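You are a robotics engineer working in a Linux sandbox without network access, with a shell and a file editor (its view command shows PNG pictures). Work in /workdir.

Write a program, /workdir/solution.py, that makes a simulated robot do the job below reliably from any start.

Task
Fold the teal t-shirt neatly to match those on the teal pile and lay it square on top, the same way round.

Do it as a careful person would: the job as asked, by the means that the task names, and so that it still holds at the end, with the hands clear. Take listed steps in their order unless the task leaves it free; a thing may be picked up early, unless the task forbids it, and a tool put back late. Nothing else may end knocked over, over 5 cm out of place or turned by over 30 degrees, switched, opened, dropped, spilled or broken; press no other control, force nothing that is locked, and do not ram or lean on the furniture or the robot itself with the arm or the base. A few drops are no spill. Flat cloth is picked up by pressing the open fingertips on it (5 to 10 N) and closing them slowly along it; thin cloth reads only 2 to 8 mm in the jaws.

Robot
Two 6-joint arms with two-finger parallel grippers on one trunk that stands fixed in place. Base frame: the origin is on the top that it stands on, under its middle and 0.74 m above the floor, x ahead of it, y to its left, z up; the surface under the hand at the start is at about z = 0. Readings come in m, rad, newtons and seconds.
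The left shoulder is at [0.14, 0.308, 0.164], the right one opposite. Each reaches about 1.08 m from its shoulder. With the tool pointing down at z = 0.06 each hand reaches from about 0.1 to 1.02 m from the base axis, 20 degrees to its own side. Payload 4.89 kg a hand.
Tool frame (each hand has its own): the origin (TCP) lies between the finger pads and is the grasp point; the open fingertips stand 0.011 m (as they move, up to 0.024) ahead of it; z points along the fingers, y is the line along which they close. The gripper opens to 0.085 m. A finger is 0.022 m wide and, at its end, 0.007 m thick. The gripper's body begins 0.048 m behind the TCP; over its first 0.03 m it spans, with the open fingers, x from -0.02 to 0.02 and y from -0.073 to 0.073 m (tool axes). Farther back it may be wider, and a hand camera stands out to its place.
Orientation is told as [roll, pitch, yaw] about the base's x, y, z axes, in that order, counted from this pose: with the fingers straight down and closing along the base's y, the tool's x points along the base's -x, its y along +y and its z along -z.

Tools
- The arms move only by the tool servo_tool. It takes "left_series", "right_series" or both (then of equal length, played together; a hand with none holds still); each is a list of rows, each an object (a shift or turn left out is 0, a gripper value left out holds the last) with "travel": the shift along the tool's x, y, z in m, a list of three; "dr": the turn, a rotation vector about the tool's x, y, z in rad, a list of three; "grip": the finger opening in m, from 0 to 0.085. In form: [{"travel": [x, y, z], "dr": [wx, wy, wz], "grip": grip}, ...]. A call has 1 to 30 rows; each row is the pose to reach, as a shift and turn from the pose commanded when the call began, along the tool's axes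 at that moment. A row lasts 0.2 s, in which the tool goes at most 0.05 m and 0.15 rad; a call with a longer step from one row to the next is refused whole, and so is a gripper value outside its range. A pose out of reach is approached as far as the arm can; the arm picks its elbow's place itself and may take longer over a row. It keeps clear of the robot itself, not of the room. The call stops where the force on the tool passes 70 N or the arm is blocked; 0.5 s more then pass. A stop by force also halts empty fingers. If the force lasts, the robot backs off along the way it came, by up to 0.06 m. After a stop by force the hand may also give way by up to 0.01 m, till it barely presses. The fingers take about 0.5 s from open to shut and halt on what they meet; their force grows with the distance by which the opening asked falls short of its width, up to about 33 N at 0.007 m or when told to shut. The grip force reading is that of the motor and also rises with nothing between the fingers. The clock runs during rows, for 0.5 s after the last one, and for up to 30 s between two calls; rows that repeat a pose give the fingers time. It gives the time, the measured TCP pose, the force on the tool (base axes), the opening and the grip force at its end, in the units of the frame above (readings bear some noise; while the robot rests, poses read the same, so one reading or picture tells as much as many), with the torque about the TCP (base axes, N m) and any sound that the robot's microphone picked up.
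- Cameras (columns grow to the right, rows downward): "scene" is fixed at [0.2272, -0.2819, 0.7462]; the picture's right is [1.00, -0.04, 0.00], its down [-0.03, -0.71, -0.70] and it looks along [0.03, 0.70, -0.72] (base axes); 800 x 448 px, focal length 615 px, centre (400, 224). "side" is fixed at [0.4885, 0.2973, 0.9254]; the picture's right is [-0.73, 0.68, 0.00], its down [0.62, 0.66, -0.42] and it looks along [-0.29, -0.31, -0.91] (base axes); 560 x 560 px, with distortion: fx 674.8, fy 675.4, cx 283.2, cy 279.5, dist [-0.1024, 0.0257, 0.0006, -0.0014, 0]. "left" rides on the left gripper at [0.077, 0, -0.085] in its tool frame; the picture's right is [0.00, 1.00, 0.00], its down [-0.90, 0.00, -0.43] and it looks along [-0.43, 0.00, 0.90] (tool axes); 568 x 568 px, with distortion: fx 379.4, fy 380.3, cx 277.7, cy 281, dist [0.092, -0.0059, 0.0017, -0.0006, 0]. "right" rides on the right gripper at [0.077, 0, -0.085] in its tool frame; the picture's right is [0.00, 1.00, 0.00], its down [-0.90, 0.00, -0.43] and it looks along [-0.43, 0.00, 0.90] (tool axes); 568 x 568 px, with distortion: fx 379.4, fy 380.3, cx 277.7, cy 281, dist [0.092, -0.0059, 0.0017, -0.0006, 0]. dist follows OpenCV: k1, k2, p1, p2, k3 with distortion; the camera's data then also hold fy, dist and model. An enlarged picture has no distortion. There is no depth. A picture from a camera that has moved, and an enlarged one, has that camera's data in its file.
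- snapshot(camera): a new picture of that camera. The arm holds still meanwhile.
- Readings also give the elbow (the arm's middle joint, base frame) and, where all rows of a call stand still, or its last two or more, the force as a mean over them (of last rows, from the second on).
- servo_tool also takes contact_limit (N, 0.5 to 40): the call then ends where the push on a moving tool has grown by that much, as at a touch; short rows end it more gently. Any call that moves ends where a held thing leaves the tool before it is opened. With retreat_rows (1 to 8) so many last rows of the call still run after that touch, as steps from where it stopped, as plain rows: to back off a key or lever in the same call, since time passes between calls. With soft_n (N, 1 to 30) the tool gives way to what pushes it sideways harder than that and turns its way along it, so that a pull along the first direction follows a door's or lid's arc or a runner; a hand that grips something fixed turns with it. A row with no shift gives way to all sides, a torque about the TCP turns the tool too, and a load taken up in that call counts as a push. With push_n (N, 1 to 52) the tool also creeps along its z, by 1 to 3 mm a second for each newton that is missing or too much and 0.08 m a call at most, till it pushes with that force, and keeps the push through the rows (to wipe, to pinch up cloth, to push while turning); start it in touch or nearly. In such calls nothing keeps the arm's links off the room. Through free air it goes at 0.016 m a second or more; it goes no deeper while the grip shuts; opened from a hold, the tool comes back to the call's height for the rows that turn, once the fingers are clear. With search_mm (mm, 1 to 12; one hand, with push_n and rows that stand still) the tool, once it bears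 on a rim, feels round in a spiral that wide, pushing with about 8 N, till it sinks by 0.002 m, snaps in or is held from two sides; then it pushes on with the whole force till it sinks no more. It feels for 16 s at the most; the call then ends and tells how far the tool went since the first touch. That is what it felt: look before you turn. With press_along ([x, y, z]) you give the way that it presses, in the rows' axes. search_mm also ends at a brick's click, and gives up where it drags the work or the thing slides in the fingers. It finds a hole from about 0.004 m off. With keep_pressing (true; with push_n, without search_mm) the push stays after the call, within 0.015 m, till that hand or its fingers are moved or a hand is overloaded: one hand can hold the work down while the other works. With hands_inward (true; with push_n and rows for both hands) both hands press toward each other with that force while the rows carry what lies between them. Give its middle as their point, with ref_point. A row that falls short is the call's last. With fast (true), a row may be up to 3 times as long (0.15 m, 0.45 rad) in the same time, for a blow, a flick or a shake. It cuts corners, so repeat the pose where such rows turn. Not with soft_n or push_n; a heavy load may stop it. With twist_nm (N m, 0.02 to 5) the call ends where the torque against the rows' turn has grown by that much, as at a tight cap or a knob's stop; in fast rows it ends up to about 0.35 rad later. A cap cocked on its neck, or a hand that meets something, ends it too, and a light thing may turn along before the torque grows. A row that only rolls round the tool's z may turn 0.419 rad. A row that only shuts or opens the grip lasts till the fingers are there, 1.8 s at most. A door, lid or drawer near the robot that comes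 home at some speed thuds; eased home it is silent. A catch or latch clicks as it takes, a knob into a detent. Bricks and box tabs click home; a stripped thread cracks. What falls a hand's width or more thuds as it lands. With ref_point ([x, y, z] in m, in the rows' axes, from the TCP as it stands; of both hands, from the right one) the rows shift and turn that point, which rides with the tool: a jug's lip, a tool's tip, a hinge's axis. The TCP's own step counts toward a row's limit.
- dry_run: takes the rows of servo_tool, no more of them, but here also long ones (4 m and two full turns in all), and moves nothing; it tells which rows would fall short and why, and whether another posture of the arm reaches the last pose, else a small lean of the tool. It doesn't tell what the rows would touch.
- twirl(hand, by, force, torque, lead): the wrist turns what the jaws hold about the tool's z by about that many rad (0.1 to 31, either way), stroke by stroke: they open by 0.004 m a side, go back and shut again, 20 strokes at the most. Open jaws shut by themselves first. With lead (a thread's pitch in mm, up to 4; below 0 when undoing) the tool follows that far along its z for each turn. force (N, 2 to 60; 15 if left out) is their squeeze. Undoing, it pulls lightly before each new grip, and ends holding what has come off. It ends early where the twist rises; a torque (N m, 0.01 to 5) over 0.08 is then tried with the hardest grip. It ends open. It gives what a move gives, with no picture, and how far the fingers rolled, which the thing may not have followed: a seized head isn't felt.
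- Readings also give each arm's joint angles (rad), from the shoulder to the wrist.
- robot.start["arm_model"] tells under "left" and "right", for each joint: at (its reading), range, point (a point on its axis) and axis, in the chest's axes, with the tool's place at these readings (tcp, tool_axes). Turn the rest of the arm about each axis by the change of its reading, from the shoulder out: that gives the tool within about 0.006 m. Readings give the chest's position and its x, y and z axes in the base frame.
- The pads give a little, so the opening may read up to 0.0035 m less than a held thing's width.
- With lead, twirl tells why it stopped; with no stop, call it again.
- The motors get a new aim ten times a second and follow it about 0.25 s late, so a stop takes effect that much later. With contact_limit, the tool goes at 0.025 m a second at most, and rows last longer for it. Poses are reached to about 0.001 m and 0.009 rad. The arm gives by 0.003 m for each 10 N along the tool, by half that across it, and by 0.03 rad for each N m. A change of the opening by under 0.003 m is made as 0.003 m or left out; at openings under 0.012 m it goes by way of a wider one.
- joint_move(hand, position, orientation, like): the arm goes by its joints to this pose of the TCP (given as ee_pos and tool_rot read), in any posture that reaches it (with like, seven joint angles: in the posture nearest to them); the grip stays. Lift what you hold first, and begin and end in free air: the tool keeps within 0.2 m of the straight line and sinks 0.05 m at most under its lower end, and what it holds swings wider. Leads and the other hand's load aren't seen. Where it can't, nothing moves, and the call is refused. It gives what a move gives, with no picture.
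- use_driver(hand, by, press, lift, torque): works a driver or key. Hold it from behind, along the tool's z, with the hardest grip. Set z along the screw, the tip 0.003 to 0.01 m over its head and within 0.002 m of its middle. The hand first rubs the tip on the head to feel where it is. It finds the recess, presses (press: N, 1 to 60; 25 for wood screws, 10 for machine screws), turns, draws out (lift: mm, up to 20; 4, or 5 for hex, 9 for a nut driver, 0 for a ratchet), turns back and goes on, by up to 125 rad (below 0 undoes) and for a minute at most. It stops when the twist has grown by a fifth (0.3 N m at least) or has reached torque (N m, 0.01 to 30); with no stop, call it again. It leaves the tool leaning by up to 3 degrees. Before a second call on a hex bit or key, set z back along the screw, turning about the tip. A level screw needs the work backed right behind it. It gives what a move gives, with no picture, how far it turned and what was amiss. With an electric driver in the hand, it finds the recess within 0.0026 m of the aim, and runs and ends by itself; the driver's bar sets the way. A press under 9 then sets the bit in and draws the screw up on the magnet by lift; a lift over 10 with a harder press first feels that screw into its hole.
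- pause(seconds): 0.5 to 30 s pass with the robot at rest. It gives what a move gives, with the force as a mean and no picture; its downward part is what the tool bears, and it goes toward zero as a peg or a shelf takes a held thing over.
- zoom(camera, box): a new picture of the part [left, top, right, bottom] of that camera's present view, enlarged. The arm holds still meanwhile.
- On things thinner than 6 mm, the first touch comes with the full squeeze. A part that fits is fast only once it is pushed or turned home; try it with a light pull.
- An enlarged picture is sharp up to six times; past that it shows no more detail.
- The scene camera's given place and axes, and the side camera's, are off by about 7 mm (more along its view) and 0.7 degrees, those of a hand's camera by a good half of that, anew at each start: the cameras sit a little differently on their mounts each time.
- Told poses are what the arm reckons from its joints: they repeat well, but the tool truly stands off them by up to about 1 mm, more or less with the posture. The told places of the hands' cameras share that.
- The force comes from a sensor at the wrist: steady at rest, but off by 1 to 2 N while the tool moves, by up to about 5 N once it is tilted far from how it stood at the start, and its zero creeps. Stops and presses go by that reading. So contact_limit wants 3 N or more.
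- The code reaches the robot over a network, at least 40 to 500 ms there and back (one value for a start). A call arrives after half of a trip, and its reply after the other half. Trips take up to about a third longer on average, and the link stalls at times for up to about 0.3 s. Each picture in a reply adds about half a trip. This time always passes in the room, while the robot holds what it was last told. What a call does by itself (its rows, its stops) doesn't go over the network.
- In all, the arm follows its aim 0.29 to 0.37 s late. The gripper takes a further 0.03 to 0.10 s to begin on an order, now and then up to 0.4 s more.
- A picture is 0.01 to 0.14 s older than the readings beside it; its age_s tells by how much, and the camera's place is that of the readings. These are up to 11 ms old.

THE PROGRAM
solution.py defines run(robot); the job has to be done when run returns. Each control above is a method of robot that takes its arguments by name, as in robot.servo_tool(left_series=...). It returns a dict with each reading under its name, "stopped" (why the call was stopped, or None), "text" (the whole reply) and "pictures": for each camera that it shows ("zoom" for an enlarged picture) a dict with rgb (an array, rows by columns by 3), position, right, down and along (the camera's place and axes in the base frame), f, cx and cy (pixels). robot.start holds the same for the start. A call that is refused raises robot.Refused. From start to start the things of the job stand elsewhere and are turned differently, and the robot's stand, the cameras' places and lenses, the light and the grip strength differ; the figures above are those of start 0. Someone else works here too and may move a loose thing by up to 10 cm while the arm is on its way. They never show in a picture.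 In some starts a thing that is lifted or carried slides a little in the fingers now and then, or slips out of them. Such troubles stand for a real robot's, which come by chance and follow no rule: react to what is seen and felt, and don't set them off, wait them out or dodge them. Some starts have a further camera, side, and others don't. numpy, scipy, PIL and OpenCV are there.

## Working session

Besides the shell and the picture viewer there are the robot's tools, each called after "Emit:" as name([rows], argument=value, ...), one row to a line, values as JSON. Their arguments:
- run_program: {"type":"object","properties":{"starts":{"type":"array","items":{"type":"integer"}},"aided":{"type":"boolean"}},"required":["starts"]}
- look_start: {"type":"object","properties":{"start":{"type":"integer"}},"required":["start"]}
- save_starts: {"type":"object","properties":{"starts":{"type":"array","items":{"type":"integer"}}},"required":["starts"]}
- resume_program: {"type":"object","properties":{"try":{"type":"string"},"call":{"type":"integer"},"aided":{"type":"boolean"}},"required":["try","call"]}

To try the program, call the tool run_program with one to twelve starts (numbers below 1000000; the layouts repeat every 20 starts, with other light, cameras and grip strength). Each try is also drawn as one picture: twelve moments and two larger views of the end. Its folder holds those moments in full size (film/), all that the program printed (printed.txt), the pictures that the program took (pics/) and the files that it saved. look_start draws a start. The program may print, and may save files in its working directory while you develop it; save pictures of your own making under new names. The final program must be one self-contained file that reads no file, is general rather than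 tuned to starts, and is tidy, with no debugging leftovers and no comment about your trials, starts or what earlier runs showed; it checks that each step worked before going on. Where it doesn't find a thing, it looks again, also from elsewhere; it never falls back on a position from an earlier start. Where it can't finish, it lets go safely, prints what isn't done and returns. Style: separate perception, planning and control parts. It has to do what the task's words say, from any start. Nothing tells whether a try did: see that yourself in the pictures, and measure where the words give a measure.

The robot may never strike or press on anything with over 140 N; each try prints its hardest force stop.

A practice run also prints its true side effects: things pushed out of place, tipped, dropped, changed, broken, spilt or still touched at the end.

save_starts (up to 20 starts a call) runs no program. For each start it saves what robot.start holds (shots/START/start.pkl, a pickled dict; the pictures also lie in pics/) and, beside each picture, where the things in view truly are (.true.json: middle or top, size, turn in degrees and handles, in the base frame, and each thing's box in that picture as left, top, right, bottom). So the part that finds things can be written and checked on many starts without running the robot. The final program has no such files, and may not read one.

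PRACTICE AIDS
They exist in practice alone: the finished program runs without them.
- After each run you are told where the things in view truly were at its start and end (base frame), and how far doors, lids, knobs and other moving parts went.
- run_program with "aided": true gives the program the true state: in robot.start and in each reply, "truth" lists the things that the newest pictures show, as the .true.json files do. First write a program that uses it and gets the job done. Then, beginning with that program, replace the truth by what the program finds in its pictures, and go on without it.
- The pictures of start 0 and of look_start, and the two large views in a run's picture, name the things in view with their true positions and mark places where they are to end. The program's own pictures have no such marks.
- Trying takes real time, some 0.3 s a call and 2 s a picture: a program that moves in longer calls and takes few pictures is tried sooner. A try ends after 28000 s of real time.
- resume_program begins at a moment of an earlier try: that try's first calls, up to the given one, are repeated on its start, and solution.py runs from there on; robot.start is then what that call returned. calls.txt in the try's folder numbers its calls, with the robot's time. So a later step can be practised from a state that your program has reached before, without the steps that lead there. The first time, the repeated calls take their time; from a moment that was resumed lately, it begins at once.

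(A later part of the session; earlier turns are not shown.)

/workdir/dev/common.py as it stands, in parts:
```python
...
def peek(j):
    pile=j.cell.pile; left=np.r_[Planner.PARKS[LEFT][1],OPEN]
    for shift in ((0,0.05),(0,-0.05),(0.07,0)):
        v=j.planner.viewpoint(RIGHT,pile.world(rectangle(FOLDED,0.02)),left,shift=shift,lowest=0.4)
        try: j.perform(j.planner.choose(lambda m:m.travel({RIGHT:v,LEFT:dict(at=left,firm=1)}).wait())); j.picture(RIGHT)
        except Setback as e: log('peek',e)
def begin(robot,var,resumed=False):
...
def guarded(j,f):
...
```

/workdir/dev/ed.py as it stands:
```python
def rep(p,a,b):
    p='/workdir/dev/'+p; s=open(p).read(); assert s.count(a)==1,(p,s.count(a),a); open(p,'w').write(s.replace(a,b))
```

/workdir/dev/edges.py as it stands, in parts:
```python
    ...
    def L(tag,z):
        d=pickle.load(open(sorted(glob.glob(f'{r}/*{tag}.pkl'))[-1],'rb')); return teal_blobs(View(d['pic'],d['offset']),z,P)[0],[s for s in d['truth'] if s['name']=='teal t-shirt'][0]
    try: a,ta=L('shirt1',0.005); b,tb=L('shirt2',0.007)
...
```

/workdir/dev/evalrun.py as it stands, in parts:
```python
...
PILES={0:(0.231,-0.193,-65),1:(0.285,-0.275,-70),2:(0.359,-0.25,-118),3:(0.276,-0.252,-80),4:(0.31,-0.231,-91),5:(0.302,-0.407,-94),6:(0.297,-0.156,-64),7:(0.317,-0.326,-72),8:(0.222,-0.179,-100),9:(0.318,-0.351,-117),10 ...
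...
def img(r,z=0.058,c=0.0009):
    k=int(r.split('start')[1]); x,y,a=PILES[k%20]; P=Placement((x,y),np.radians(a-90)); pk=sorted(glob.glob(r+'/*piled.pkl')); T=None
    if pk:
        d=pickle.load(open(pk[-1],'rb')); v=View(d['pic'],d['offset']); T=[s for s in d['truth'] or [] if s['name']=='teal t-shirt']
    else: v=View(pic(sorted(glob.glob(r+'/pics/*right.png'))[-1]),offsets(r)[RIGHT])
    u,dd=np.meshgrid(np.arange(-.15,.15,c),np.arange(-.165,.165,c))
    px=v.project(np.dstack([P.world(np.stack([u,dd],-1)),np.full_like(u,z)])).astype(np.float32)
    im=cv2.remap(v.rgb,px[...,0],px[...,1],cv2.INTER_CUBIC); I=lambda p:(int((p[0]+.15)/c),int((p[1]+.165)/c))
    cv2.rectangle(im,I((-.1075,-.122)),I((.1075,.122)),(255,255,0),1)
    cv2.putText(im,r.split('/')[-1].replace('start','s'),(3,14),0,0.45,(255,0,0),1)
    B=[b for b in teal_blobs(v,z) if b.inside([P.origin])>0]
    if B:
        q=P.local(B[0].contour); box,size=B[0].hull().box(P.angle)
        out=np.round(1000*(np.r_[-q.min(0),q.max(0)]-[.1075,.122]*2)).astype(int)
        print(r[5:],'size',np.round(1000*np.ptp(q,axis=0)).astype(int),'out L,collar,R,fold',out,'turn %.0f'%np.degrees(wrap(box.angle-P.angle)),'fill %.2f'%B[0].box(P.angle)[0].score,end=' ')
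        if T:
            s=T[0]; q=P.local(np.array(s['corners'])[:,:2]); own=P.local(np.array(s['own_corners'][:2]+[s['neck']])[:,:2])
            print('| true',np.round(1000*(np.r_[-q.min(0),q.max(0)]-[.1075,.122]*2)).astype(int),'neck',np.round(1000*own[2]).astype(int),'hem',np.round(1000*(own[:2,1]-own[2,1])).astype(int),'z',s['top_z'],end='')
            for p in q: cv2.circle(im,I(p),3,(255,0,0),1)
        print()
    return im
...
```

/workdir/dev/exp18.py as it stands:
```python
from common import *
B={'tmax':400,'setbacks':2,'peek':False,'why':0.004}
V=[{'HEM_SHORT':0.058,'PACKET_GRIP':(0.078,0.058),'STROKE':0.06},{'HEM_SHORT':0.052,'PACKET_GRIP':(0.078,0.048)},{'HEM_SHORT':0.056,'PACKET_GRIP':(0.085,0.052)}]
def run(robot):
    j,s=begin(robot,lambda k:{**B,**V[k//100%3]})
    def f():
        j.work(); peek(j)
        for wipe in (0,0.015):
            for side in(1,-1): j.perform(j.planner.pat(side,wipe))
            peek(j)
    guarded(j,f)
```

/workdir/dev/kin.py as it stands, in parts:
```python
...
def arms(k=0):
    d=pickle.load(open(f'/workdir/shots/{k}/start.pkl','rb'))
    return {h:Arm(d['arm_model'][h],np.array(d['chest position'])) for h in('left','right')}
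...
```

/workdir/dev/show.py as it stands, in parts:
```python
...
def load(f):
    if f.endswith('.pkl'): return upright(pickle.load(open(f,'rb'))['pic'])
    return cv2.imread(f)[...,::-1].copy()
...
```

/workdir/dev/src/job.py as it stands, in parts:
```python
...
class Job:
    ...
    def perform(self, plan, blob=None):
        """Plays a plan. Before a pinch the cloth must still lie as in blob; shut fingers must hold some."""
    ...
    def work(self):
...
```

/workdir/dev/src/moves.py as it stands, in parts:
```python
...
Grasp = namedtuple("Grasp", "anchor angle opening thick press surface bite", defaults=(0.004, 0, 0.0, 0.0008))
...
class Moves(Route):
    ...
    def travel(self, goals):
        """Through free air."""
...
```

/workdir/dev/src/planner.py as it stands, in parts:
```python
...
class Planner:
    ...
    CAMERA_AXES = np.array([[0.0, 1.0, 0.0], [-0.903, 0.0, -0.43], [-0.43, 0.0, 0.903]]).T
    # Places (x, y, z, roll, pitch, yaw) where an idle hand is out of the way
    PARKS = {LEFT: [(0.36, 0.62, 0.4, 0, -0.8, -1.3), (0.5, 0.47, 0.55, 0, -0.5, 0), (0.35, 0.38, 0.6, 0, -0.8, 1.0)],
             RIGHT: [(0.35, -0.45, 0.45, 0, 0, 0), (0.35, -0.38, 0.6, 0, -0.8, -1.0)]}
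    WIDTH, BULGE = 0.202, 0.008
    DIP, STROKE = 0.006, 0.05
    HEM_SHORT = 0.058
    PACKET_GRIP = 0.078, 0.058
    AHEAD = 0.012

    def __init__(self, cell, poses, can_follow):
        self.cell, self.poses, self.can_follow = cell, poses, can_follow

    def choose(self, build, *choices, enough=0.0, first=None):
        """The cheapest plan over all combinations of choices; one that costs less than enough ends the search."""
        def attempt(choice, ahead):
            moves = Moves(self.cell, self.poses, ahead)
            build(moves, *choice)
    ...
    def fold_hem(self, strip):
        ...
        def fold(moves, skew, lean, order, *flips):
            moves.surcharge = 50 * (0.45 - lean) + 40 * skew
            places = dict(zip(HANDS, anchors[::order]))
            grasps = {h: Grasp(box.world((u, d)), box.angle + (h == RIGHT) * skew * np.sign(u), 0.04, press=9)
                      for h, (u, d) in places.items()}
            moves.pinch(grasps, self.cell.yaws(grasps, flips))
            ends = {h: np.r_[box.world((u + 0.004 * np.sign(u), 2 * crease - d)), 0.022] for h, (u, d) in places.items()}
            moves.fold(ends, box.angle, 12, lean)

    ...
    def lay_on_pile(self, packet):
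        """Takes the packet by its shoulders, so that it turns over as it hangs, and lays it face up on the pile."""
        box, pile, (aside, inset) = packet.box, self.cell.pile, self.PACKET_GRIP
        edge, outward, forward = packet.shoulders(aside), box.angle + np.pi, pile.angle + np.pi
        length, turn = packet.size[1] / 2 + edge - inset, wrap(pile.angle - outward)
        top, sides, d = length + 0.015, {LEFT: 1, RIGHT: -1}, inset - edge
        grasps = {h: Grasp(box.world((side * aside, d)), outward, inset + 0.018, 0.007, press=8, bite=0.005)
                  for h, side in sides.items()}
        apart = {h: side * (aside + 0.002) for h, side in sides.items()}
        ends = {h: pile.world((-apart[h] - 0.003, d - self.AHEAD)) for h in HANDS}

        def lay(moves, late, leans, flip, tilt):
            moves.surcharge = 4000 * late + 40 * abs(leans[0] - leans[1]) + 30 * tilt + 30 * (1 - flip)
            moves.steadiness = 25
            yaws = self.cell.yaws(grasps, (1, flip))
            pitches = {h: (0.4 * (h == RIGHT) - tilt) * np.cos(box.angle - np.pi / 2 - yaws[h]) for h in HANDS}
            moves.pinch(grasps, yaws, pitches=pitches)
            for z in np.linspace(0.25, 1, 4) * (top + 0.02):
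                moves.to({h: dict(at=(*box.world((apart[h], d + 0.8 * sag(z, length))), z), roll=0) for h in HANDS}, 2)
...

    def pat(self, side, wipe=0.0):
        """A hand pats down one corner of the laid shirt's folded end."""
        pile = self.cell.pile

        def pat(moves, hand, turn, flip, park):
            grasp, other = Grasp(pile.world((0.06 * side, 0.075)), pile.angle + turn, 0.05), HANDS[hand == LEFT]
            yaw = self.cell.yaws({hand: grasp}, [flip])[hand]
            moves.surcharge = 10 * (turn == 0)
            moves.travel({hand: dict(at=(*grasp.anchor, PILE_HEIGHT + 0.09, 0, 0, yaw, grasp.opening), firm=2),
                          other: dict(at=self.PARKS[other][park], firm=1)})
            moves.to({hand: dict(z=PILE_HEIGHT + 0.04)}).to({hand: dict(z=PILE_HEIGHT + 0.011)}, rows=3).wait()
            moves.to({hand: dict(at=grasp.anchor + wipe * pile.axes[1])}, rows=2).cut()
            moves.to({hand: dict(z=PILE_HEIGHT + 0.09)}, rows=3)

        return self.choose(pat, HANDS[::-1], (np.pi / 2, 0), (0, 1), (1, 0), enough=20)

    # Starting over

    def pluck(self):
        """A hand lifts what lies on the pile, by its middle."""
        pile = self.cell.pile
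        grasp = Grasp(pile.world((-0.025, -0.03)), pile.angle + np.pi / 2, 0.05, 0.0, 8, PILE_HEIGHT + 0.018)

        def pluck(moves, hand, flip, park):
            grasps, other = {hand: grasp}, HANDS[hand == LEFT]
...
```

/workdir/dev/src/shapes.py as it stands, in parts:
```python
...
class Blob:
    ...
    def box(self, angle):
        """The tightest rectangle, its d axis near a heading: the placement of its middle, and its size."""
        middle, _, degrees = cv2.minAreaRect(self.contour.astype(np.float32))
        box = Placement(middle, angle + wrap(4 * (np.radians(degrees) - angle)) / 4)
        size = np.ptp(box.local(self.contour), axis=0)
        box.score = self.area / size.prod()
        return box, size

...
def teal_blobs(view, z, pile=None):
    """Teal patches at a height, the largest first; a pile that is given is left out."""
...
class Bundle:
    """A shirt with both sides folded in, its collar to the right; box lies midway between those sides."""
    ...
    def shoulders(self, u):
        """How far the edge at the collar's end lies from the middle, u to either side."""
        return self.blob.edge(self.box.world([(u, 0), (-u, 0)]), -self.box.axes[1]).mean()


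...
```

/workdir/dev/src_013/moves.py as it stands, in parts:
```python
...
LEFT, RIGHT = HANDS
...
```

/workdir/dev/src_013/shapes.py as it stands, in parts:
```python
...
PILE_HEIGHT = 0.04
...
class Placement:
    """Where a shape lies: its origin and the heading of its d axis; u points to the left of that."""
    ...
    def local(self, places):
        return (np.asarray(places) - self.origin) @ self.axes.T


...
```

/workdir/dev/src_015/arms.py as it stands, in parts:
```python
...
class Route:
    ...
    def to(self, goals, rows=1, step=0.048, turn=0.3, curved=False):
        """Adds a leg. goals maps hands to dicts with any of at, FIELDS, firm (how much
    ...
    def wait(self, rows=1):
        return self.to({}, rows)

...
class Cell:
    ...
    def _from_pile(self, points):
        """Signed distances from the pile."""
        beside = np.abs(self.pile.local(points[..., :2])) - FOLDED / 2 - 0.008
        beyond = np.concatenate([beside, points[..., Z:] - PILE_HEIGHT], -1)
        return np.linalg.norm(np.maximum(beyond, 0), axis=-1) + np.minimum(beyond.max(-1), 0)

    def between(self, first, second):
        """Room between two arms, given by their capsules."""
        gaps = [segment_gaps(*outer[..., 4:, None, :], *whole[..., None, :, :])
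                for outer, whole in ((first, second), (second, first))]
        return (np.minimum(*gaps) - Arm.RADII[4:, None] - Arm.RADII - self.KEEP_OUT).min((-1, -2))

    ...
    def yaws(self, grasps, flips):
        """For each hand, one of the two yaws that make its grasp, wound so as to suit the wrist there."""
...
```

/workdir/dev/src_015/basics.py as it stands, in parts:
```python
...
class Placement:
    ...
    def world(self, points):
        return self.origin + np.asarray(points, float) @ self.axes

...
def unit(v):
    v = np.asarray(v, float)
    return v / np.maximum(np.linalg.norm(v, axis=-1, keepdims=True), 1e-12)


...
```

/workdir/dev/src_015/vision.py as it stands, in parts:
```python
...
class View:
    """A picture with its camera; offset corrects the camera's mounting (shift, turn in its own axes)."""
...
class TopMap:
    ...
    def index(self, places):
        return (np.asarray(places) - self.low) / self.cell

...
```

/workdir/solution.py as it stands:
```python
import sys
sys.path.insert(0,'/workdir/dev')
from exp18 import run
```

```bash
cd /workdir; cat dev/stages.py; python dev/stages.py runs/018_start9* runs/018_start10* runs/018_start8*; grep -A1 "plan pat" runs/018_*/log.txt | grep -v "^--" | cut -c1-215 | sed 's/runs.018_start//; s/log.txt//' | awk 'NR%8>=1 && NR%8<=4'
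```

```text
"""stages.py rundirs: diag, half, strip, packet from above"""
import sys,glob; sys.path[:0]=['/workdir/dev','/workdir/dev/src']
from tops import *
ims=[]
for r in sys.argv[1:]:
    for t,lo,hi in(('diag',(0.2,-0.26),(0.72,0.46)),('shirt1',(0.2,-0.18),(0.72,0.5)),('shirt2',(0.2,-0.18),(0.72,0.5)),('shirt3',(0.2,-0.18),(0.72,0.28))):
        f=sorted(glob.glob(f'{r}/*{t}.pkl'))
        if f: ims.append(topimg(f[-1],0.0016,lo,hi))
montage(ims,4)
1005/:  plan pat cost 16 margin 0.018 ('right',1.5707963267948966,1,1) cpu 25.6
1005/-[83 servo] 58s n11 sim 3.4 t=146.9 l [0.497,0.47,0.561] [0.0,-0.4,-0.0] F[-0.6,0.5,1.4] o0.0852 r [0.234,-0.459,0.073] [-0.0,0.6,-0.1] F[-1.1,1.3,2.9] o0.0499
1005/:  plan pat cost 14 margin 0.017 ('right',1.5707963267948966,1,1) cpu 25.7
1005/-[86 servo] 61s n10 sim 2.9 t=151.1 l [0.497,0.47,0.561] [0.0,-0.4,-0.0] F[-0.5,0.5,0.9] o0.0852 r [0.246,-0.34,0.073] [-0.0,0.5,-0.1] F[-0.6,0.4,3.3] o0.0497
1006/:  plan pat cost 12 margin 0.018 ('right',1.5707963267948966,0,1) cpu 26.0
1006/-[81 servo] 66s n17 sim 4.6 t=152.0 l [0.498,0.471,0.561] [-0.0,-0.4,0.0] F[0.4,-0.5,-0.1] o0.0852 r [0.26,-0.244,0.071] [0.0,-0.1,-2.7] F[0.5,0.0,2.8] o0.05
1006/:  plan pat cost 10 margin 0.018 ('right',1.5707963267948966,1,1) cpu 26.2
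1006/-[86 servo] 62s n17 sim 4.7 t=158.1 l [0.498,0.471,0.561] [-0.0,-0.4,0.0] F[0.3,-0.6,-0.1] o0.0852 r [0.203,-0.139,0.072] [-0.0,-0.1,0.5] F[-0.7,-0.9,5.8] o0.05
1011/:  plan pat cost 20 margin 0.018 ('right',1.5707963267948966,1,1) cpu 26.2
1011/-[81 servo] 61s n11 sim 3.3 t=151.0 l [0.501,0.469,0.561] [0.0,-0.4,-0.0] F[0.0,-0.7,-0.4] o0.0851 r [0.218,-0.284,0.072] [0.0,0.7,-0.2] F[-2.0,1.0,1.3] o0.0499
1011/:  plan pat cost 10 margin 0.018 ('right',1.5707963267948966,1,1) cpu 26.4
1011/-[86 servo] 64s n10 sim 3.3 t=155.7 l [0.501,0.47,0.561] [0.0,-0.4,-0.0] F[0.1,-0.6,-0.1] o0.0851 r [0.231,-0.164,0.073] [0.0,0.2,-0.2] F[-0.6,0.7,4.7] o0.0499
1019/:  plan pat cost 12 margin 0.019 ('right',1.5707963267948966,1,1) cpu 18.0
1019/-[85 servo] 42s n11 sim 5.7 t=183.0 l [0.498,0.472,0.56] [-0.0,-0.4,-0.0] F[1.3,-0.6,0.8] o0.0851 r [0.202,-0.235,0.072] [-0.0,0.4,0.1] F[-0.3,1.3,1.3] o0.0504
1019/:  plan pat cost 11 margin 0.018 ('right',1.5707963267948966,0,1) cpu 18.1
1019/-[88 servo] 42s n19 sim 5.5 t=191.2 l [0.498,0.472,0.56] [-0.0,-0.4,-0.0] F[1.2,-0.7,1.2] o0.0851 r [0.183,-0.115,0.071] [-0.0,0.1,-3.1] F[-0.4,-0.4,6.0] o0.0508
800/:  plan pat cost 14 margin 0.019 ('right',1.5707963267948966,1,1) cpu 25.8
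800/-[86 servo] 64s n11 sim 3.9 t=167.1 l [0.495,0.468,0.565] [0.0,-0.4,-0.0] F[-0.1,0.9,1.8] o0.085 r [0.197,-0.275,0.072] [-0.0,0.5,0.4] F[-1.0,1.7,6.1] o0.0503
800/:  plan pat cost 11 margin 0.018 ('right',1.5707963267948966,0,1) cpu 25.9
800/-[89 servo] 70s n21 sim 5.4 t=174.0 l [0.495,0.468,0.565] [0.0,-0.4,-0.0] F[-0.1,1.0,1.3] o0.085 r [0.142,-0.168,0.071] [-0.0,-0.1,-2.7] F[-1.3,0.0,6.4] o0.0503
802/:  plan pat cost 12 margin 0.018 ('right',1.5707963267948966,0,1) cpu 23.7
802/-[81 servo] 61s n17 sim 4.8 t=159.0 l [0.497,0.467,0.564] [0.0,-0.4,-0.0] F[-0.3,-0.5,-1.7] o0.0848 r [0.266,-0.266,0.073] [0.0,-0.1,2.6] F[-1.1,-0.5,1.7] o0.0505
802/:  plan pat cost 8 margin 0.018 ('right',1.5707963267948966,0,1) cpu 23.8
802/-[84 servo] 58s n10 sim 3.0 t=163.4 l [0.497,0.468,0.564] [0.0,-0.4,-0.0] F[-0.1,-0.6,-1.7] o0.0848 r [0.324,-0.161,0.072] [0.0,-0.1,2.6] F[-1.0,0.4,2.4] o0.0508
809/:  plan pat cost 19 margin 0.019 ('left',1.5707963267948966,1,1) cpu 24.7
809/-[80 servo] 64s n17 sim 6.3 t=174.5 l [0.231,-0.373,0.072] [-0.0,0.4,-0.5] F[-0.3,-0.4,1.4] o0.0504 r [0.348,-0.37,0.613] [-0.0,-0.9,-1.0] F[0.3,1.1,0.1] o0.0851
809/:  plan pat cost 17 margin 0.017 ('right',1.5707963267948966,1,0) cpu 25.0
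809/-[85 servo] 67s n21 sim 6.6 t=182.6 l [0.36,0.633,0.421] [-0.0,-0.7,-1.3] F[-0.1,-0.5,-0.7] o0.0504 r [0.278,-0.263,0.072] [-0.0,-0.1,-0.5] F[-0.4,0.4,2.8] o0.0499
810/:  plan pat cost 16 margin 0.018 ('right',1.5707963267948966,1,1) cpu 25.5
810/-[87 servo] 73s n11 sim 4.0 t=158.1 l [0.5,0.471,0.561] [0.0,-0.4,-0.0] F[0.2,0.0,0.2] o0.0853 r [0.155,-0.21,0.072] [-0.0,0.6,0.1] F[0.7,0.2,3.1] o0.05
810/:  plan pat cost 11 margin 0.018 ('right',1.5707963267948966,0,1) cpu 25.6
810/-[90 servo] 69s n20 sim 5.1 t=164.6 l [0.5,0.47,0.561] [0.0,-0.4,-0.0] F[-0.1,-0.1,-0.2] o0.0853 r [0.133,-0.09,0.072] [0.0,0.1,-3.1] F[0.7,-1.2,5.0] o0.05
904/:  plan pat cost 12 margin 0.019 ('right',1.5707963267948966,1,1) cpu 24.2
904/-[81 servo] 61s n11 sim 3.4 t=150.3 l [0.496,0.47,0.561] [0.0,-0.4,-0.0] F[-0.1,-0.4,0.5] o0.0847 r [0.242,-0.296,0.073] [-0.0,0.4,-0.0] F[-1.3,-0.6,1.2] o0.0499
904/:  plan pat cost 8 margin 0.018 ('right',1.5707963267948966,1,1) cpu 24.4
904/-[86 servo] 61s n10 sim 3.3 t=155.0 l [0.497,0.47,0.561] [0.0,-0.4,-0.0] F[0.3,-0.6,0.7] o0.0847 r [0.238,-0.176,0.074] [-0.0,0.2,-0.0] F[-1.1,-0.1,2.9] o0.0499
907/:  plan pat cost 10 margin 0.018 ('right',1.5707963267948966,1,1) cpu 23.6
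907/-[81 servo] 59s n11 sim 3.5 t=148.0 l [0.499,0.469,0.561] [0.0,-0.4,-0.0] F[0.2,1.0,-0.4] o0.0853 r [0.267,-0.402,0.073] [-0.0,0.3,0.3] F[0.2,1.8,1.7] o0.0505
907/:  plan pat cost 11 margin 0.019 ('right',1.5707963267948966,1,1) cpu 23.8
907/-[84 servo] 64s n10 sim 3.0 t=152.3 l [0.499,0.469,0.561] [0.0,-0.4,-0.0] F[0.2,0.9,-0.4] o0.0853 r [0.236,-0.286,0.072] [-0.0,0.4,0.3] F[-0.5,2.0,3.0] o0.0505
912/:  plan pat cost 12 margin 0.018 ('right',1.5707963267948966,0,1) cpu 26.6
912/-[81 servo] 63s n17 sim 4.2 t=148.4 l [0.496,0.472,0.559] [0.0,-0.4,0.0] F[0.0,0.3,0.0] o0.0851 r [0.259,-0.451,0.074] [0.0,-0.2,2.9] F[0.9,-0.1,1.8] o0.0507
912/:  plan pat cost 19 margin 0.018 ('right',0,1,1) cpu 27.1
912/-[86 servo] 56s n13 sim 3.8 t=153.5 l [0.496,0.472,0.559] [0.0,-0.4,0.0] F[0.1,0.3,0.0] o0.0851 r [0.286,-0.332,0.073] [-0.0,-0.1,-1.8] F[-0.2,0.1,1.4] o0.0507
915/:  plan pat cost 35 margin 0.014 ('left',1.5707963267948966,0,1) cpu 25.4
915/-[92 servo] 73s n23 sim 6.2 t=157.8 l [0.146,-0.283,0.072] [0.0,-0.4,-2.8] F[0.4,1.1,4.4] o0.05 r [0.347,-0.369,0.612] [-0.0,-1.0,-1.0] F[1.1,1.0,-1.0] o0.0851
915/:  plan pat cost 13 margin 0.018 ('right',1.5707963267948966,1,1) cpu 25.6
915/-[95 servo] 39s n17 sim 4.3 t=163.4 l [0.487,0.47,0.571] [0.0,-0.5,0.0] F[0.1,-1.0,0.2] o0.05 r [0.082,-0.149,0.088] [0.0,0.1,0.4] F[-0.9,-0.1,-0.1] o0.0503
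```

```bash
cd /workdir; cat > dev/hemtrack.py <<'E'
import sys; sys.path[:0]=['/workdir/dev','/workdir/dev/src']
from evalrun import *
for r in sys.argv[1:]:
    k=int(r.split('start')[1]); x,y,a=PILES[k%20]; P=Placement((x,y),np.radians(a-90)); line=r[5:]+' '
    try:
      for tag,z in(('shirt2',0.007),('shirt3',0.012),('piled',0)):
        d=pickle.load(open(sorted(glob.glob(r+f'/*{tag}.pkl'))[-1],'rb')); s=[s for s in d['truth'] if s['name']=='teal t-shirt'][0]
        if tag!='piled': B=Bundle(teal_blobs(View(d['pic'],d['offset']),z)[0]); F=B.box
        else: F=P
        own=F.local(np.array(s['own_corners']+[s['neck']])[:,:2]); q=F.local(np.array(s['corners'])[:,:2]); hem=own[:2][np.argsort(own[:2,0])]
        mm=lambda v:np.round(1000*np.array(v)).astype(int)
        if tag=='shirt2': line+=f'| strip {mm(B.size)} neck {mm(own[4]+(0,B.size[1]/2))} hem {mm(hem[:,1]-own[4,1])}'
        elif tag=='shirt3': line+=f'| packet {mm(B.size)} neck {mm(own[4]+(0,B.size[1]/2))} sh {mm(B.shoulders(0.078)+own[4,1])} hem {mm(hem[:,1]-own[4,1])} fold {mm(q[:,1].max()-own[4,1])}'
        else: line+=f'| end neck {mm(own[4])} hem {mm(hem[::-1,1]-own[4,1])} fold {mm(q[:,1].max()-own[4,1])}'
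    except Exception as e: line+=repr(e)[:40]
    print(line)
E
python dev/hemtrack.py runs/018_start9* runs/018_start10* runs/018_start8* runs/016_* runs/014_*; sed -n '/^class Bundle/,/^class Pile/p' dev/src/shapes.py
```

```text
018_start904 | strip [206 485] neck [ 1 15] hem [443 440]| packet [208 252] neck [ 0 12] sh -5 hem [15 24] fold 238| end neck [ -4 -98] hem [-15   3] fold 205
018_start907 | strip [209 480] neck [3 9] hem [448 447]| packet [208 258] neck [-3 12] sh -6 hem [27 29] fold 243| end neck [  -1 -103] hem [-2  8] fold 218
018_start912 | strip [207 485] neck [ 1 11] hem [447 443]| packet [212 240] neck [0 9] sh -7 hem [15  5] fold 234| end neck [  -2 -102] hem [ -6 -21] fold 205
018_start915 | strip [212 482] neck [11 11] hem [450 455]| packet [214 256] neck [7 8] sh -8 hem [39 32] fold 248| end neck [ -15 -117] hem [19 12] fold 222
018_start1005 | strip [207 486] neck [ 2 13] hem [444 438]| packet [210 242] neck [2 9] sh -4 hem [ 9 13] fold 229| end neck [ -2 -97] hem [ -4 -10] fold 200
018_start1006 | strip [208 485] neck [ 0 14] hem [455 448]| packet [212 250] neck [-3 13] sh -4 hem [10 14] fold 228| end neck [  -4 -103] hem [-12  -6] fold 206
018_start1011 | strip [208 481] neck [-5 12] hem [445 440]| packet [212 248] neck [-7 10] sh -6 hem [19 22] fold 232| end neck [  8 -98] hem [-4  0] fold 217
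018_start1019 | strip [209 485] neck [ 6 13] hem [445 451]| packet [220 246] neck [0 9] sh -3 hem [15 18] fold 235| end neck [ -1 -94] hem [-21  -7] fold 212
018_start800 | strip [204 484] neck [ 4 10] hem [438 448]| packet [208 256] neck [-1 11] sh -6 hem [39 32] fold 240| end neck [  -4 -101] hem [19  6] fold 211
018_start802 | strip [213 487] neck [ 0 13] hem [447 447]| packet [217 249] neck [-5 11] sh -6 hem [17 25] fold 237| end neck [  3 -99] hem [-8 -6] fold 217
018_start809 | strip [208 485] neck [-3 13] hem [436 444]| packet [212 252] neck [-4 12] sh -5 hem [28 27] fold 237| end neck [  -2 -109] hem [11  6] fold 213
018_start810 | strip [208 494] neck [-4 17] hem [449 446]| packet [214 242] neck [-5 13] sh -1 hem [8 9] fold 225| end neck [  9 -92] hem [-14 -12] fold 200
016_start500 | strip [218 472] neck [30 11] hem [442 460]| packet [223 260] neck [20  9] sh 0 hem [55 34] fold 252| end neck [ -17 -112] hem [44 10] fold 214
016_start503 | strip [209 486] neck [-5 11] hem [452 439]| packet [208 256] neck [-5 11] sh -8 hem [27 28] fold 245| end neck [  -2 -109] hem [ 1 10] fold 215
016_start509 | strip [214 481] neck [ 3 13] hem [442 451]| packet [226 260] neck [4 9] sh -4 hem [40 36] fold 246| end neck [  -5 -103] hem [14  8] fold 209
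016_start519 | strip [208 489] neck [-8 13] hem [457 445]| packet [219 263] neck [-8 15] sh -6 hem [31 52] fold 245| end neck [  19 -105] hem [15 25] fold 229
016_start602 | strip [212 474] neck [17 10] hem [438 458]| packet [216 255] neck [8 9] sh -4 hem [44 39] fold 247| end neck [-23 -98] hem [17 -8] fold 194
016_start605 | strip [202 487] neck [ 0 12] hem [447 440]| packet [208 252] neck [-2  9] sh -8 hem [42 30] fold 236| end neck [  7 -69] hem [-15 -34] fold 166
016_start611 | strip [212 475] neck [5 8] hem [439 454]| packet [212 268] neck [-3  9] sh -7 hem [75 47] fold 261| end neck [  -1 -119] hem [57 22] fold 223
016_start615 | strip [212 484] neck [-3 13] hem [442 453]| packet [219 260] neck [-4 11] sh -6 hem [51 45] fold 243| end neck [   4 -115] hem [36 22] fold 207
016_start704 | strip [208 488] neck [-8 13] hem [457 445]| packet [217 254] neck [-8 14] sh -5 hem [17 34] fold 238| end neck [  13 -109] hem [ 0 11] fold 215
016_start707 | strip [209 483] neck [-9 14] hem [441 441]| packet [210 255] neck [-7 13] sh -5 hem [26 32] fold 235| end neck [   4 -107] hem [ 6 11] fold 217
016_start710 | strip [203 485] neck [ 9 11] hem [446 447]| packet [212 250] neck [ 7 10] sh -7 hem [27 17] fold 235| end neck [  -9 -100] hem [10  4] fold 199
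016_start713 | strip [212 479] neck [7 9] hem [450 445]| packet [217 255] neck [ 0 12] sh -5 hem [34 31] fold 244| end neck [  -2 -114] hem [15  8] fold 223
014_start300 | strip [214 484] neck [ 3 12] hem [451 452]| packet [218 254] neck [ 0 13] sh -6 hem [23 21] fold 235| end neck [  -7 -109] hem [5 9] fold 220
014_start303 | strip [216 477] neck [ 7 11] hem [434 443]| packet [213 249] neck [ 4 10] sh -5 hem [48 17] fold 236| end neck [  -7 -101] hem [35 -7] fold 197
014_start304 | strip [220 483] neck [-4 12] hem [453 448]| packet [217 254] neck [-4 10] sh -6 hem [26 36] fold 243| end neck [   2 -112] hem [-1 12] fold 221
014_start305 | strip [224 468] neck [20  9] hem [442 454]| packet [225 248] neck [20  9] sh -2 hem [31 10] fold 236| end neck [-24 -99] hem [ 8 -7] fold 199
014_start306 | strip [220 478] neck [ 4 11] hem [450 462]| packet [230 253] neck [2 7] sh -7 hem [32 19] fold 236| end neck [  -5 -113] hem [8 2] fold 221
014_start308 | strip [216 482] neck [ 7 11] hem [452 454]| packet [220 256] neck [ 1 12] sh -8 hem [27 23] fold 238| end neck [   0 -113] hem [16  3] fold 226
014_start310 | strip [226 475] neck [19  8] hem [430 458]| packet [222 249] neck [11  6] sh -6 hem [56 14] fold 236| end neck [ -13 -110] hem [45 -8] fold 214
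014_start311 | strip [219 481] neck [ 7 12] hem [443 446]| packet [221 258] neck [-4 14] sh -5 hem [32 28] fold 239| end neck [   5 -100] hem [6 8] fold 221
014_start312 | strip [212 478] neck [ 6 11] hem [446 440]| packet [214 243] neck [ 5 10] sh -8 hem [16  2] fold 230| end neck [ -14 -105] hem [ -5 -10] fold 207
014_start315 | strip [218 479] neck [-4 11] hem [440 454]| packet [221 255] neck [-11  10] sh -6 hem [30 29] fold 244| end neck [  19 -107] hem [15  3] fold 209
014_start316 | strip [206 486] neck [ 0 13] hem [446 442]| packet [208 240] neck [ 2 10] sh 0 hem [ 2 12] fold 225| end neck [  -6 -108] hem [-12 -17] fold 211
014_start317 | strip [215 478] neck [ 4 11] hem [443 453]| packet [213 256] neck [ 2 10] sh -6 hem [44 26] fold 241| end neck [   3 -106] hem [18  3] fold 215
class Bundle:
    """A shirt with both sides folded in, its collar to the right; box lies midway between those sides."""

    def __init__(self, blob):
        self.blob = blob
        box, self.size = blob.box(np.pi / 2)
        depths = np.linspace(0.05 - self.size[1] / 2, self.size[1] / 2 - 0.025, 11)
        left, right = (blob.edge(box.world(np.c_[0 * depths, depths]), side * box.axes[0]) for side in (1, -1))
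        slope, middle = np.polyfit(depths, (left - right) / 2, 1)
        self.box = Placement(box.world((middle, 0)), box.angle + np.arctan(slope), box.score)
        self.is_strip = self._measures((FOLDED[0] + 0.008, LENGTH + 0.005), (0.028, 0.04))
        self.is_packet = self._measures(FOLDED + (0.008, 0.012), 0.03)

    def _measures(self, size, tolerance):
        return self.box.score > 0.84 and (np.abs(self.size - size) < tolerance).all()

    def hem_corners(self):
        """The corners at the hem's end of a strip, in the axes of its box."""
        corners = []
        for side in (1, -1):
            u = side * self.blob.edge(self.box.world((0, self.size[1] / 2 - 0.05)), side * self.box.axes[0])
            corners.append(np.array([u, self.blob.edge(self.box.world((u - 0.03 * side, 0)), self.box.axes[1])]))
        return corners

    def shoulders(self, u):
        """How far the edge at the collar's end lies from the middle, u to either side."""
        return self.blob.edge(self.box.world([(u, 0), (-u, 0)]), -self.box.axes[1]).mean()


class Piled:
```

```bash
cd /workdir; python - <<'E'
import sys,re; sys.path.insert(0,'dev')
from ed import rep
s=open('dev/src/planner.py').read()
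a=s.index("    def pat(self, side, wipe=0.0):"); b=s.index("    # Starting over")
s=s[:a]+'''    def pat(self, side):
        """A hand pats one side of the laid shirt flat, working toward its folded end."""
        turn, u, opening, depths, low = self.PATS
        grasps = [Grasp(self.cell.pile.world((u * side, d)), self.cell.pile.angle + turn, opening) for d in depths]

        def pat(moves, hand, flip, park):
            other, yaw = HANDS[hand == LEFT], self.cell.yaws({hand: grasps[-1]}, [flip])[hand]
            moves.travel({hand: dict(at=(*grasps[0].anchor, PILE_HEIGHT + 0.09, 0, 0, yaw, opening), firm=2),
                          other: dict(at=self.PARKS[other][park], firm=1)})
            for grasp in grasps:
                moves.to({hand: dict(at=(*grasp.anchor, PILE_HEIGHT + 0.05))}).wait()
                moves.to({hand: dict(z=PILE_HEIGHT + low)}, rows=3).wait(2)
                moves.to({hand: dict(z=PILE_HEIGHT + 0.05)}, rows=2)
            moves.to({hand: dict(z=PILE_HEIGHT + 0.09)})

        return self.choose(pat, HANDS[::-1], (0, 1), (1, 0), enough=25)

    def withdraw(self):
        """Both hands go up and to the left, which also swings the right shoulder away from the pile."""
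        return self.choose(lambda moves: moves.travel({
            LEFT: dict(at=(0.36, 0.6, 0.45, 0, 0, 0, OPEN), firm=1),
            RIGHT: dict(at=(0.34, 0.12, 0.45, 0, 0, 0.5, OPEN), firm=1)}).wait())

'''+s[b:]
open('dev/src/planner.py','w').write(s)
rep('src/planner.py',"    AHEAD = 0.012\n","    AHEAD = 0.010\n    HEM_Z = 0.03\n    PATS = np.pi / 2, 0.06, 0.05, (0.025, 0.08), 0.009\n")
rep('src/planner.py',"""            ends = {h: np.r_[box.world((u + 0.004 * np.sign(u), 2 * crease - d)), 0.022] for h, (u, d) in places.items()}
""","""            ends = {h: np.r_[box.world((1.05 * u, 2 * crease - d)), self.HEM_Z] for h, (u, d) in places.items()}
""")
rep('src/planner.py',"""        ends = {h: pile.world((-apart[h] - 0.003, d - self.AHEAD)) for h in HANDS}
""","""        ends = {h: pile.world((-apart[h] - 0.003, d - self.AHEAD)) + self.cell.shy_of_pedestal() for h in HANDS}
""")
rep('src/arms.py',"""    def between(self, first, second):""","""    def shy_of_pedestal(self):
        \"\"\"A small shift that keeps a shirt on the pile from the right arm's pedestal, where the two stand close.\"\"\"
        base = np.r_[self.arms[RIGHT].base[:2], 0]
        return np.clip(0.1 - self._from_pile(base), 0, 0.005) * unit(self.pile.origin - base[:2])

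    def between(self, first, second):""")
E
cat > dev/exp19.py <<'E'
from common import *
B={'tmax':400,'setbacks':2,'peek':False,'why':0.004,'PACKET_GRIP':(0.08,0.056),'STROKE':0.055}
V=[{'HEM_SHORT':0.046,'HEM_Z':0.030,'PATS':(np.pi/2,0.06,0.05,(0.025,0.08),0.009)},
   {'HEM_SHORT':0.042,'HEM_Z':0.036,'PATS':(np.pi/2,0.06,0.05,(-0.085,0.0,0.045,0.085),0.008)},
   {'HEM_SHORT':0.044,'HEM_Z':0.033,'PATS':(0,0.075,0.06,(-0.06,0.045),0.008)}]
def run(robot):
    j,s=begin(robot,lambda k:{**B,**V[k//100%3]})
    def f():
        j.work(); peek(j)
        for side in(1,-1): j.perform(j.planner.pat(side))
        peek(j); j.perform(j.planner.withdraw())
    guarded(j,f)
E
cat dev/allfake.sh; bash dev/allfake.sh exp19 900 903 905 908 909 910 912 915 917 918 1015 1010 1008 1005 1000 815 810 809 817 818 2>&1 | grep -v "^  #" | tail -60
```

```text
#!/bin/bash
# allfake.sh module starts...
m=$1; shift; cd /workdir/dev
printf "%s\n" "$@" | OMP_NUM_THREADS=1 xargs -P2 -n1 python fake.py $m >/dev/null
for k in "$@"; do echo "== $k $(grep -E '^  plan' /tmp/f_start$k/log.txt | awk '$6<0.012 || $4>60 {printf "%s:%s/%s", $2,$4,$6; for(i=7;i<=NF-2;i++) printf " %s",$i; printf " | "}') $(grep -E 'END|ABORT|Error|SETBACK' /tmp/f_start$k/log.txt | cut -c1-80 | tr '\n' ' ')"; grep why /tmp/f_start$k/log.txt | grep -v ^start | cut -c7-190 | head -${WHY:-4}; done
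grep: /tmp/f_start910/log.txt: No such file or directory
grep: /tmp/f_start910/log.txt: No such file or directory
== 910  
grep: /tmp/f_start910/log.txt: No such file or directory
grep: /tmp/f_start912/log.txt: No such file or directory
grep: /tmp/f_start912/log.txt: No such file or directory
== 912  
grep: /tmp/f_start912/log.txt: No such file or directory
grep: /tmp/f_start915/log.txt: No such file or directory
grep: /tmp/f_start915/log.txt: No such file or directory
== 915  
grep: /tmp/f_start915/log.txt: No such file or directory
grep: /tmp/f_start917/log.txt: No such file or directory
grep: /tmp/f_start917/log.txt: No such file or directory
== 917  
grep: /tmp/f_start917/log.txt: No such file or directory
grep: /tmp/f_start918/log.txt: No such file or directory
grep: /tmp/f_start918/log.txt: No such file or directory
== 918  
grep: /tmp/f_start918/log.txt: No such file or directory
grep: /tmp/f_start1015/log.txt: No such file or directory
grep: /tmp/f_start1015/log.txt: No such file or directory
== 1015  
grep: /tmp/f_start1015/log.txt: No such file or directory
grep: /tmp/f_start1010/log.txt: No such file or directory
grep: /tmp/f_start1010/log.txt: No such file or directory
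== 1010  
grep: /tmp/f_start1010/log.txt: No such file or directory
grep: /tmp/f_start1008/log.txt: No such file or directory
grep: /tmp/f_start1008/log.txt: No such file or directory
== 1008  
grep: /tmp/f_start1008/log.txt: No such file or directory
grep: /tmp/f_start1005/log.txt: No such file or directory
grep: /tmp/f_start1005/log.txt: No such file or directory
== 1005  
grep: /tmp/f_start1005/log.txt: No such file or directory
grep: /tmp/f_start1000/log.txt: No such file or directory
grep: /tmp/f_start1000/log.txt: No such file or directory
== 1000  
grep: /tmp/f_start1000/log.txt: No such file or directory
grep: /tmp/f_start815/log.txt: No such file or directory
grep: /tmp/f_start815/log.txt: No such file or directory
== 815  
grep: /tmp/f_start815/log.txt: No such file or directory
grep: /tmp/f_start810/log.txt: No such file or directory
grep: /tmp/f_start810/log.txt: No such file or directory
== 810  
grep: /tmp/f_start810/log.txt: No such file or directory
grep: /tmp/f_start809/log.txt: No such file or directory
grep: /tmp/f_start809/log.txt: No such file or directory
== 809  
grep: /tmp/f_start809/log.txt: No such file or directory
grep: /tmp/f_start817/log.txt: No such file or directory
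grep: /tmp/f_start817/log.txt: No such file or directory
== 817  
grep: /tmp/f_start817/log.txt: No such file or directory
grep: /tmp/f_start818/log.txt: No such file or directory
grep: /tmp/f_start818/log.txt: No such file or directory
== 818  
grep: /tmp/f_start818/log.txt: No such file or directory
```

```bash
cd /workdir; cat dev/fake.py; cd dev; python fake.py exp19 15 2>&1 | tail -5
```

```text
"""kinematic stand-in for the robot with drawn pictures of an ideal shirt"""
import sys,os,pickle,json,glob,numpy as np,cv2
sys.path[:0]=['/workdir/dev','/workdir/dev/src']
from arms import *
class Refused(Exception): pass
PILES={0:(0.231,-0.193,-65),1:(0.285,-0.275,-70),2:(0.359,-0.25,-118),3:(0.276,-0.252,-80),4:(0.31,-0.231,-91),5:(0.302,-0.407,-94),6:(0.297,-0.156,-64),7:(0.317,-0.326,-72),8:(0.22,-0.18,-93),9:(0.318,-0.351,-117),10:(0.216,-0.146,-84),11:(0.292,-0.238,-99),12:(0.34,-0.42,-95),13:(0.281,-0.236,-66),14:(0.304,-0.284,-109),15:(0.185,-0.202,-68),16:(0.3,-0.27,-90),17:(0.22,-0.141,-107),18:(0.422,-0.403,-62),19:(0.267,-0.168,-83)}
class Fake:
    Refused=Refused; fake=True
    def __init__(s,k):
        s.k=k; s.start=pickle.load(open(f'/workdir/shots/{k}/start.pkl','rb')); s.t=0
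        s.p={h:np.array(s.start[h+'_ee_pos']) for h in HANDS}; s.R={h:tool_axes(s.start[h+'_tool_rot']) for h in HANDS}; s.o={h:.085 for h in HANDS}
        s.heap=None
        for f in glob.glob(f'/workdir/shots/{k}/pics/*.true.json'):
            for t in json.load(open(f))['things']:
                if t['name']=='teal t-shirt': s.heap=t
        s.released={}
    def servo_tool(s,left_series=None,right_series=None,fast=False,**k):
        for h,rows in(('left',left_series),('right',right_series)):
            if rows is None: continue
            assert len(rows)<=30; n=len(rows); p0,R0=s.p[h],s.R[h]
            for r in rows[:12 if 'contact_limit' in k else None]:
                p=p0+R0@r['travel']; R=R0@Rotation.from_rotvec(r['dr']).as_matrix(); m=3 if fast else 1
                assert np.linalg.norm(p-s.p[h])<=0.05*m and Rotation.from_matrix(s.R[h].T@R).magnitude()<=0.15*m
                if s.o[h]==0 and r.get('grip',0)>0: s.released[h]=s.p[h]+0.024*s.R[h][:,2]
                s.p[h],s.R[h]=p,R; s.o[h]=r.get('grip',s.o[h])
        s.t+=0.2*n+0.8
        r={'stopped':'contact' if 'contact_limit' in k else None,'text':'','time':round(s.t,1)}
        for h in HANDS:
            r[h+'_ee_pos']=s.p[h].tolist(); r[h+'_tool_rot']=Rotation.from_matrix(s.R[h]@TOOL_DOWN).as_euler('xyz').tolist()
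            r[h+'_opening']=max(0.006,round(s.o[h],3)); r[h+'_contact_force']=[0,0,0]
        return r
    def dry_run(s,**k): return {'text':'every row is in reach'}
    def shape(s):
        tips={h:(s.p[h]+0.024*s.R[h][:,2])[:2] for h in HANDS}; t=s.tag; w=FOLDED[0]/2
        if t in('shirt0','aside','cal') or not s.job.cell.pile:
            if s.heap: c,S=np.array(s.heap['centre'][:2]),np.array(s.heap['own_corners'][3][:2])
            else: c,S=np.array([.3,.15]),np.array([.25,.29])
            a=heading(S-c); return [c+(np.linalg.norm(S-c)+0.013 if i==0 else 0.09)*direction(a+i*np.pi/6) for i in range(12)]
        if t=='tail': return tips['right']+np.array([[.01,.40],[.07,.3],[.08,.1],[-.08,.1],[-.06,.32]])
        if t=='diag':
            S1,H2=s.released['right'][:2],tips['left']; a=heading(H2-S1)-np.arctan2(.17+.26,.45-.125)
            P=Placement(S1+(-0.222,0.114),0.77)
            return P.world([(-.273,.112),(-.163,.045)]+COLLAR+SLEEVE+FLANK[:2])
        if t in('pile','piled','oblique'): return [(9,9),(9.1,9),(9,9.1)]
        g=s.job.planner.layout() if not hasattr(s,'g') else s.g; s.g=g
        if t=='shirt1': return g.world([(-w,.028)]+COLLAR+SLEEVE+FLANK[:2]+[(-w,LENGTH)])
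        L=LENGTH if t=='shirt2' else 0.24
        return g.world([(-w,.02),(-.058,0),(.058,0),(w,.02),(w,L),(-w,L)])
    def snapshot(s,camera):
        p=dict(s.start['pictures'][camera]); R=s.R[camera]
        p.update(position=s.p[camera]+R@(.077,0,-.085),right=R@(0,1,0),down=R@(-.903,0,-.43),along=R@(-.43,0,.903)); im=np.zeros((568,568,3),np.uint8); im[:]=(170,160,130); p['rgb']=im
        v=View(p)
        def draw(poly,z,col): poly=traced(list(poly)+[poly[0]]); cv2.fillPoly(im,[np.int32(v.project(np.c_[poly,np.full(len(poly),z)])*16)],col,shift=4)
        x,y,a=PILES[s.k]; P=Placement((x,y),np.radians(a-90))
        draw(P.world(rectangle((.2,.232))),.035,(30,110,105)); draw(P.world(rectangle((.08,.05))+(0,.07)),.035,(200,200,190))
        if s.tag not in('pile','piled'): draw(np.array(s.shape()),.005,(30,110,105))
        return {'pictures':{camera:p}}
PILES.update({12:(0.341,-0.41,-103),16:(0.285,-0.274,-64),8:(0.22,-0.18,-100)})
if __name__=='__main__':
    import importlib; m=importlib.import_module(sys.argv[1])
    for k in map(int,sys.argv[2:]):
        os.system(f'rm -rf /tmp/f_start{k}'); os.makedirs(f'/tmp/f_start{k}'); os.chdir(f'/tmp/f_start{k}'); m.run(Fake(k))
The shirt lies folded on the pile.
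```

```bash
cd /workdir; sed -i "s/s.k=k; s.start=pickle/k%=20; s.k=k; s.start=pickle/" dev/fake.py; WHY=2 bash dev/allfake.sh exp19 900 903 905 908 909 910 912 915 917 918 1015 1010 1008 1005 1000 815 810 809 817 818 2>&1 | tail -60; grep -h "plan pat\|plan withdraw" /tmp/f_start{915,815,1015,910,810,917}/log.txt
```

```text
== 900 lay_on_pile:61/0.012 (0,(0.4,0.45),1,0.4) l-0.4..-0.4 r-0.1..-0.1 |  END stage 4 t 140.2 setbacks 0 
== 903 fold_hem:174/0.005 (0.8,0.2,-1,0,0) l0.0..-0.1 r-0.3..-0.6 |  END stage 4 t 152.4 setbacks 0 
== 905 fold_hem:84/0.014 (0.8,0.45,-1,0,0) l0.0..-0.1 r-0.3..-0.8 | lay_on_pile:82/0.013 (0,(0.6,0.45),1,0.6) l-0.6..-0.6 r-0.2..-0.5 |  END stage 4 t 153.8 setbacks 0 
== 908  END stage 4 t 141.2 setbacks 0 
== 909  END stage 4 t 142.2 setbacks 0 
== 910 fold_hem:204/0.002 (0.8,0.2,-1,0,0) l0.1..-0.1 r-0.2..-0.6 |  END stage 4 t 137.8 setbacks 0 
== 912 fold_hem:79/0.016 (0.8,0.45,-1,0,0) l0.0..0.0 r-0.3..-0.7 |  END stage 4 t 140.0 setbacks 0 
== 915 lay_on_pile:60/0.010 (0,(0.6,0.45),1,0.4) l-0.4..-0.5 r-0.1..-0.1 |  END stage 4 t 144.4 setbacks 0 
== 917  END stage 4 t 146.8 setbacks 0 
== 918  END stage 4 t 137.0 setbacks 0 
== 1015 lay_on_pile:60/0.010 (0,(0.6,0.45),1,0.4) l-0.4..-0.5 r-0.1..-0.1 | pat:59/0.010 ('left',0,1) |  END stage 4 t 153.8 setbacks 0 
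== 1010 fold_hem:205/0.002 (0.8,0.2,-1,0,0) l0.1..-0.1 r-0.2..-0.6 |  END stage 4 t 146.6 setbacks 0 
== 1008  END stage 4 t 146.6 setbacks 0 
== 1005 fold_hem:87/0.013 (0.8,0.45,-1,0,0) l0.0..-0.1 r-0.3..-0.8 | lay_on_pile:82/0.013 (0,(0.6,0.45),1,0.6) l-0.6..-0.6 r-0.2..-0.5 |  END stage 4 t 160.2 setbacks 0 
== 1000 lay_on_pile:61/0.012 (0,(0.4,0.45),1,0.4) l-0.4..-0.4 r-0.1..-0.1 |  END stage 4 t 146.4 setbacks 0 
== 815 lay_on_pile:60/0.010 (0,(0.6,0.45),1,0.4) l-0.4..-0.5 r-0.1..-0.1 |  END stage 4 t 143.0 setbacks 0 
== 810 fold_hem:205/0.002 (0.8,0.2,-1,0,0) l0.1..-0.1 r-0.2..-0.6 |  END stage 4 t 136.2 setbacks 0 
== 809  END stage 4 t 137.0 setbacks 0 
== 817  END stage 4 t 144.4 setbacks 0 
== 818  END stage 4 t 135.8 setbacks 0 
  plan pat cost 41 margin 0.014 ('left',0,1) cpu 18.0
  plan pat cost 21 margin 0.016 ('right',1,1) cpu 18.3
  plan withdraw cost 3 margin 0.060 () cpu 18.7
  plan pat cost 32 margin 0.013 ('right',0,1) cpu 19.1
  plan pat cost 23 margin 0.013 ('right',0,1) cpu 19.2
  plan withdraw cost 2 margin 0.060 () cpu 19.6
  plan pat cost 59 margin 0.010 ('left',0,1) cpu 18.4
  plan pat cost 39 margin 0.015 ('right',1,0) cpu 19.4
  plan withdraw cost 3 margin 0.045 () cpu 19.8
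  plan pat cost 20 margin 0.016 ('right',0,1) cpu 23.5
  plan pat cost 16 margin 0.016 ('right',0,1) cpu 23.6
  plan withdraw cost 2 margin 0.060 () cpu 24.0
  plan pat cost 24 margin 0.013 ('right',0,1) cpu 24.5
  plan pat cost 22 margin 0.013 ('right',0,1) cpu 24.6
  plan withdraw cost 2 margin 0.060 () cpu 25.0
  plan pat cost 19 margin 0.015 ('right',0,1) cpu 22.5
  plan pat cost 16 margin 0.016 ('right',0,1) cpu 22.6
  plan withdraw cost 2 margin 0.059 () cpu 23.0
```

```bash
cd /workdir; printf "import sys\nsys.path.insert(0,'/workdir/dev')\nfrom exp19 import run\n" > solution.py
```

```text
(no output)
```

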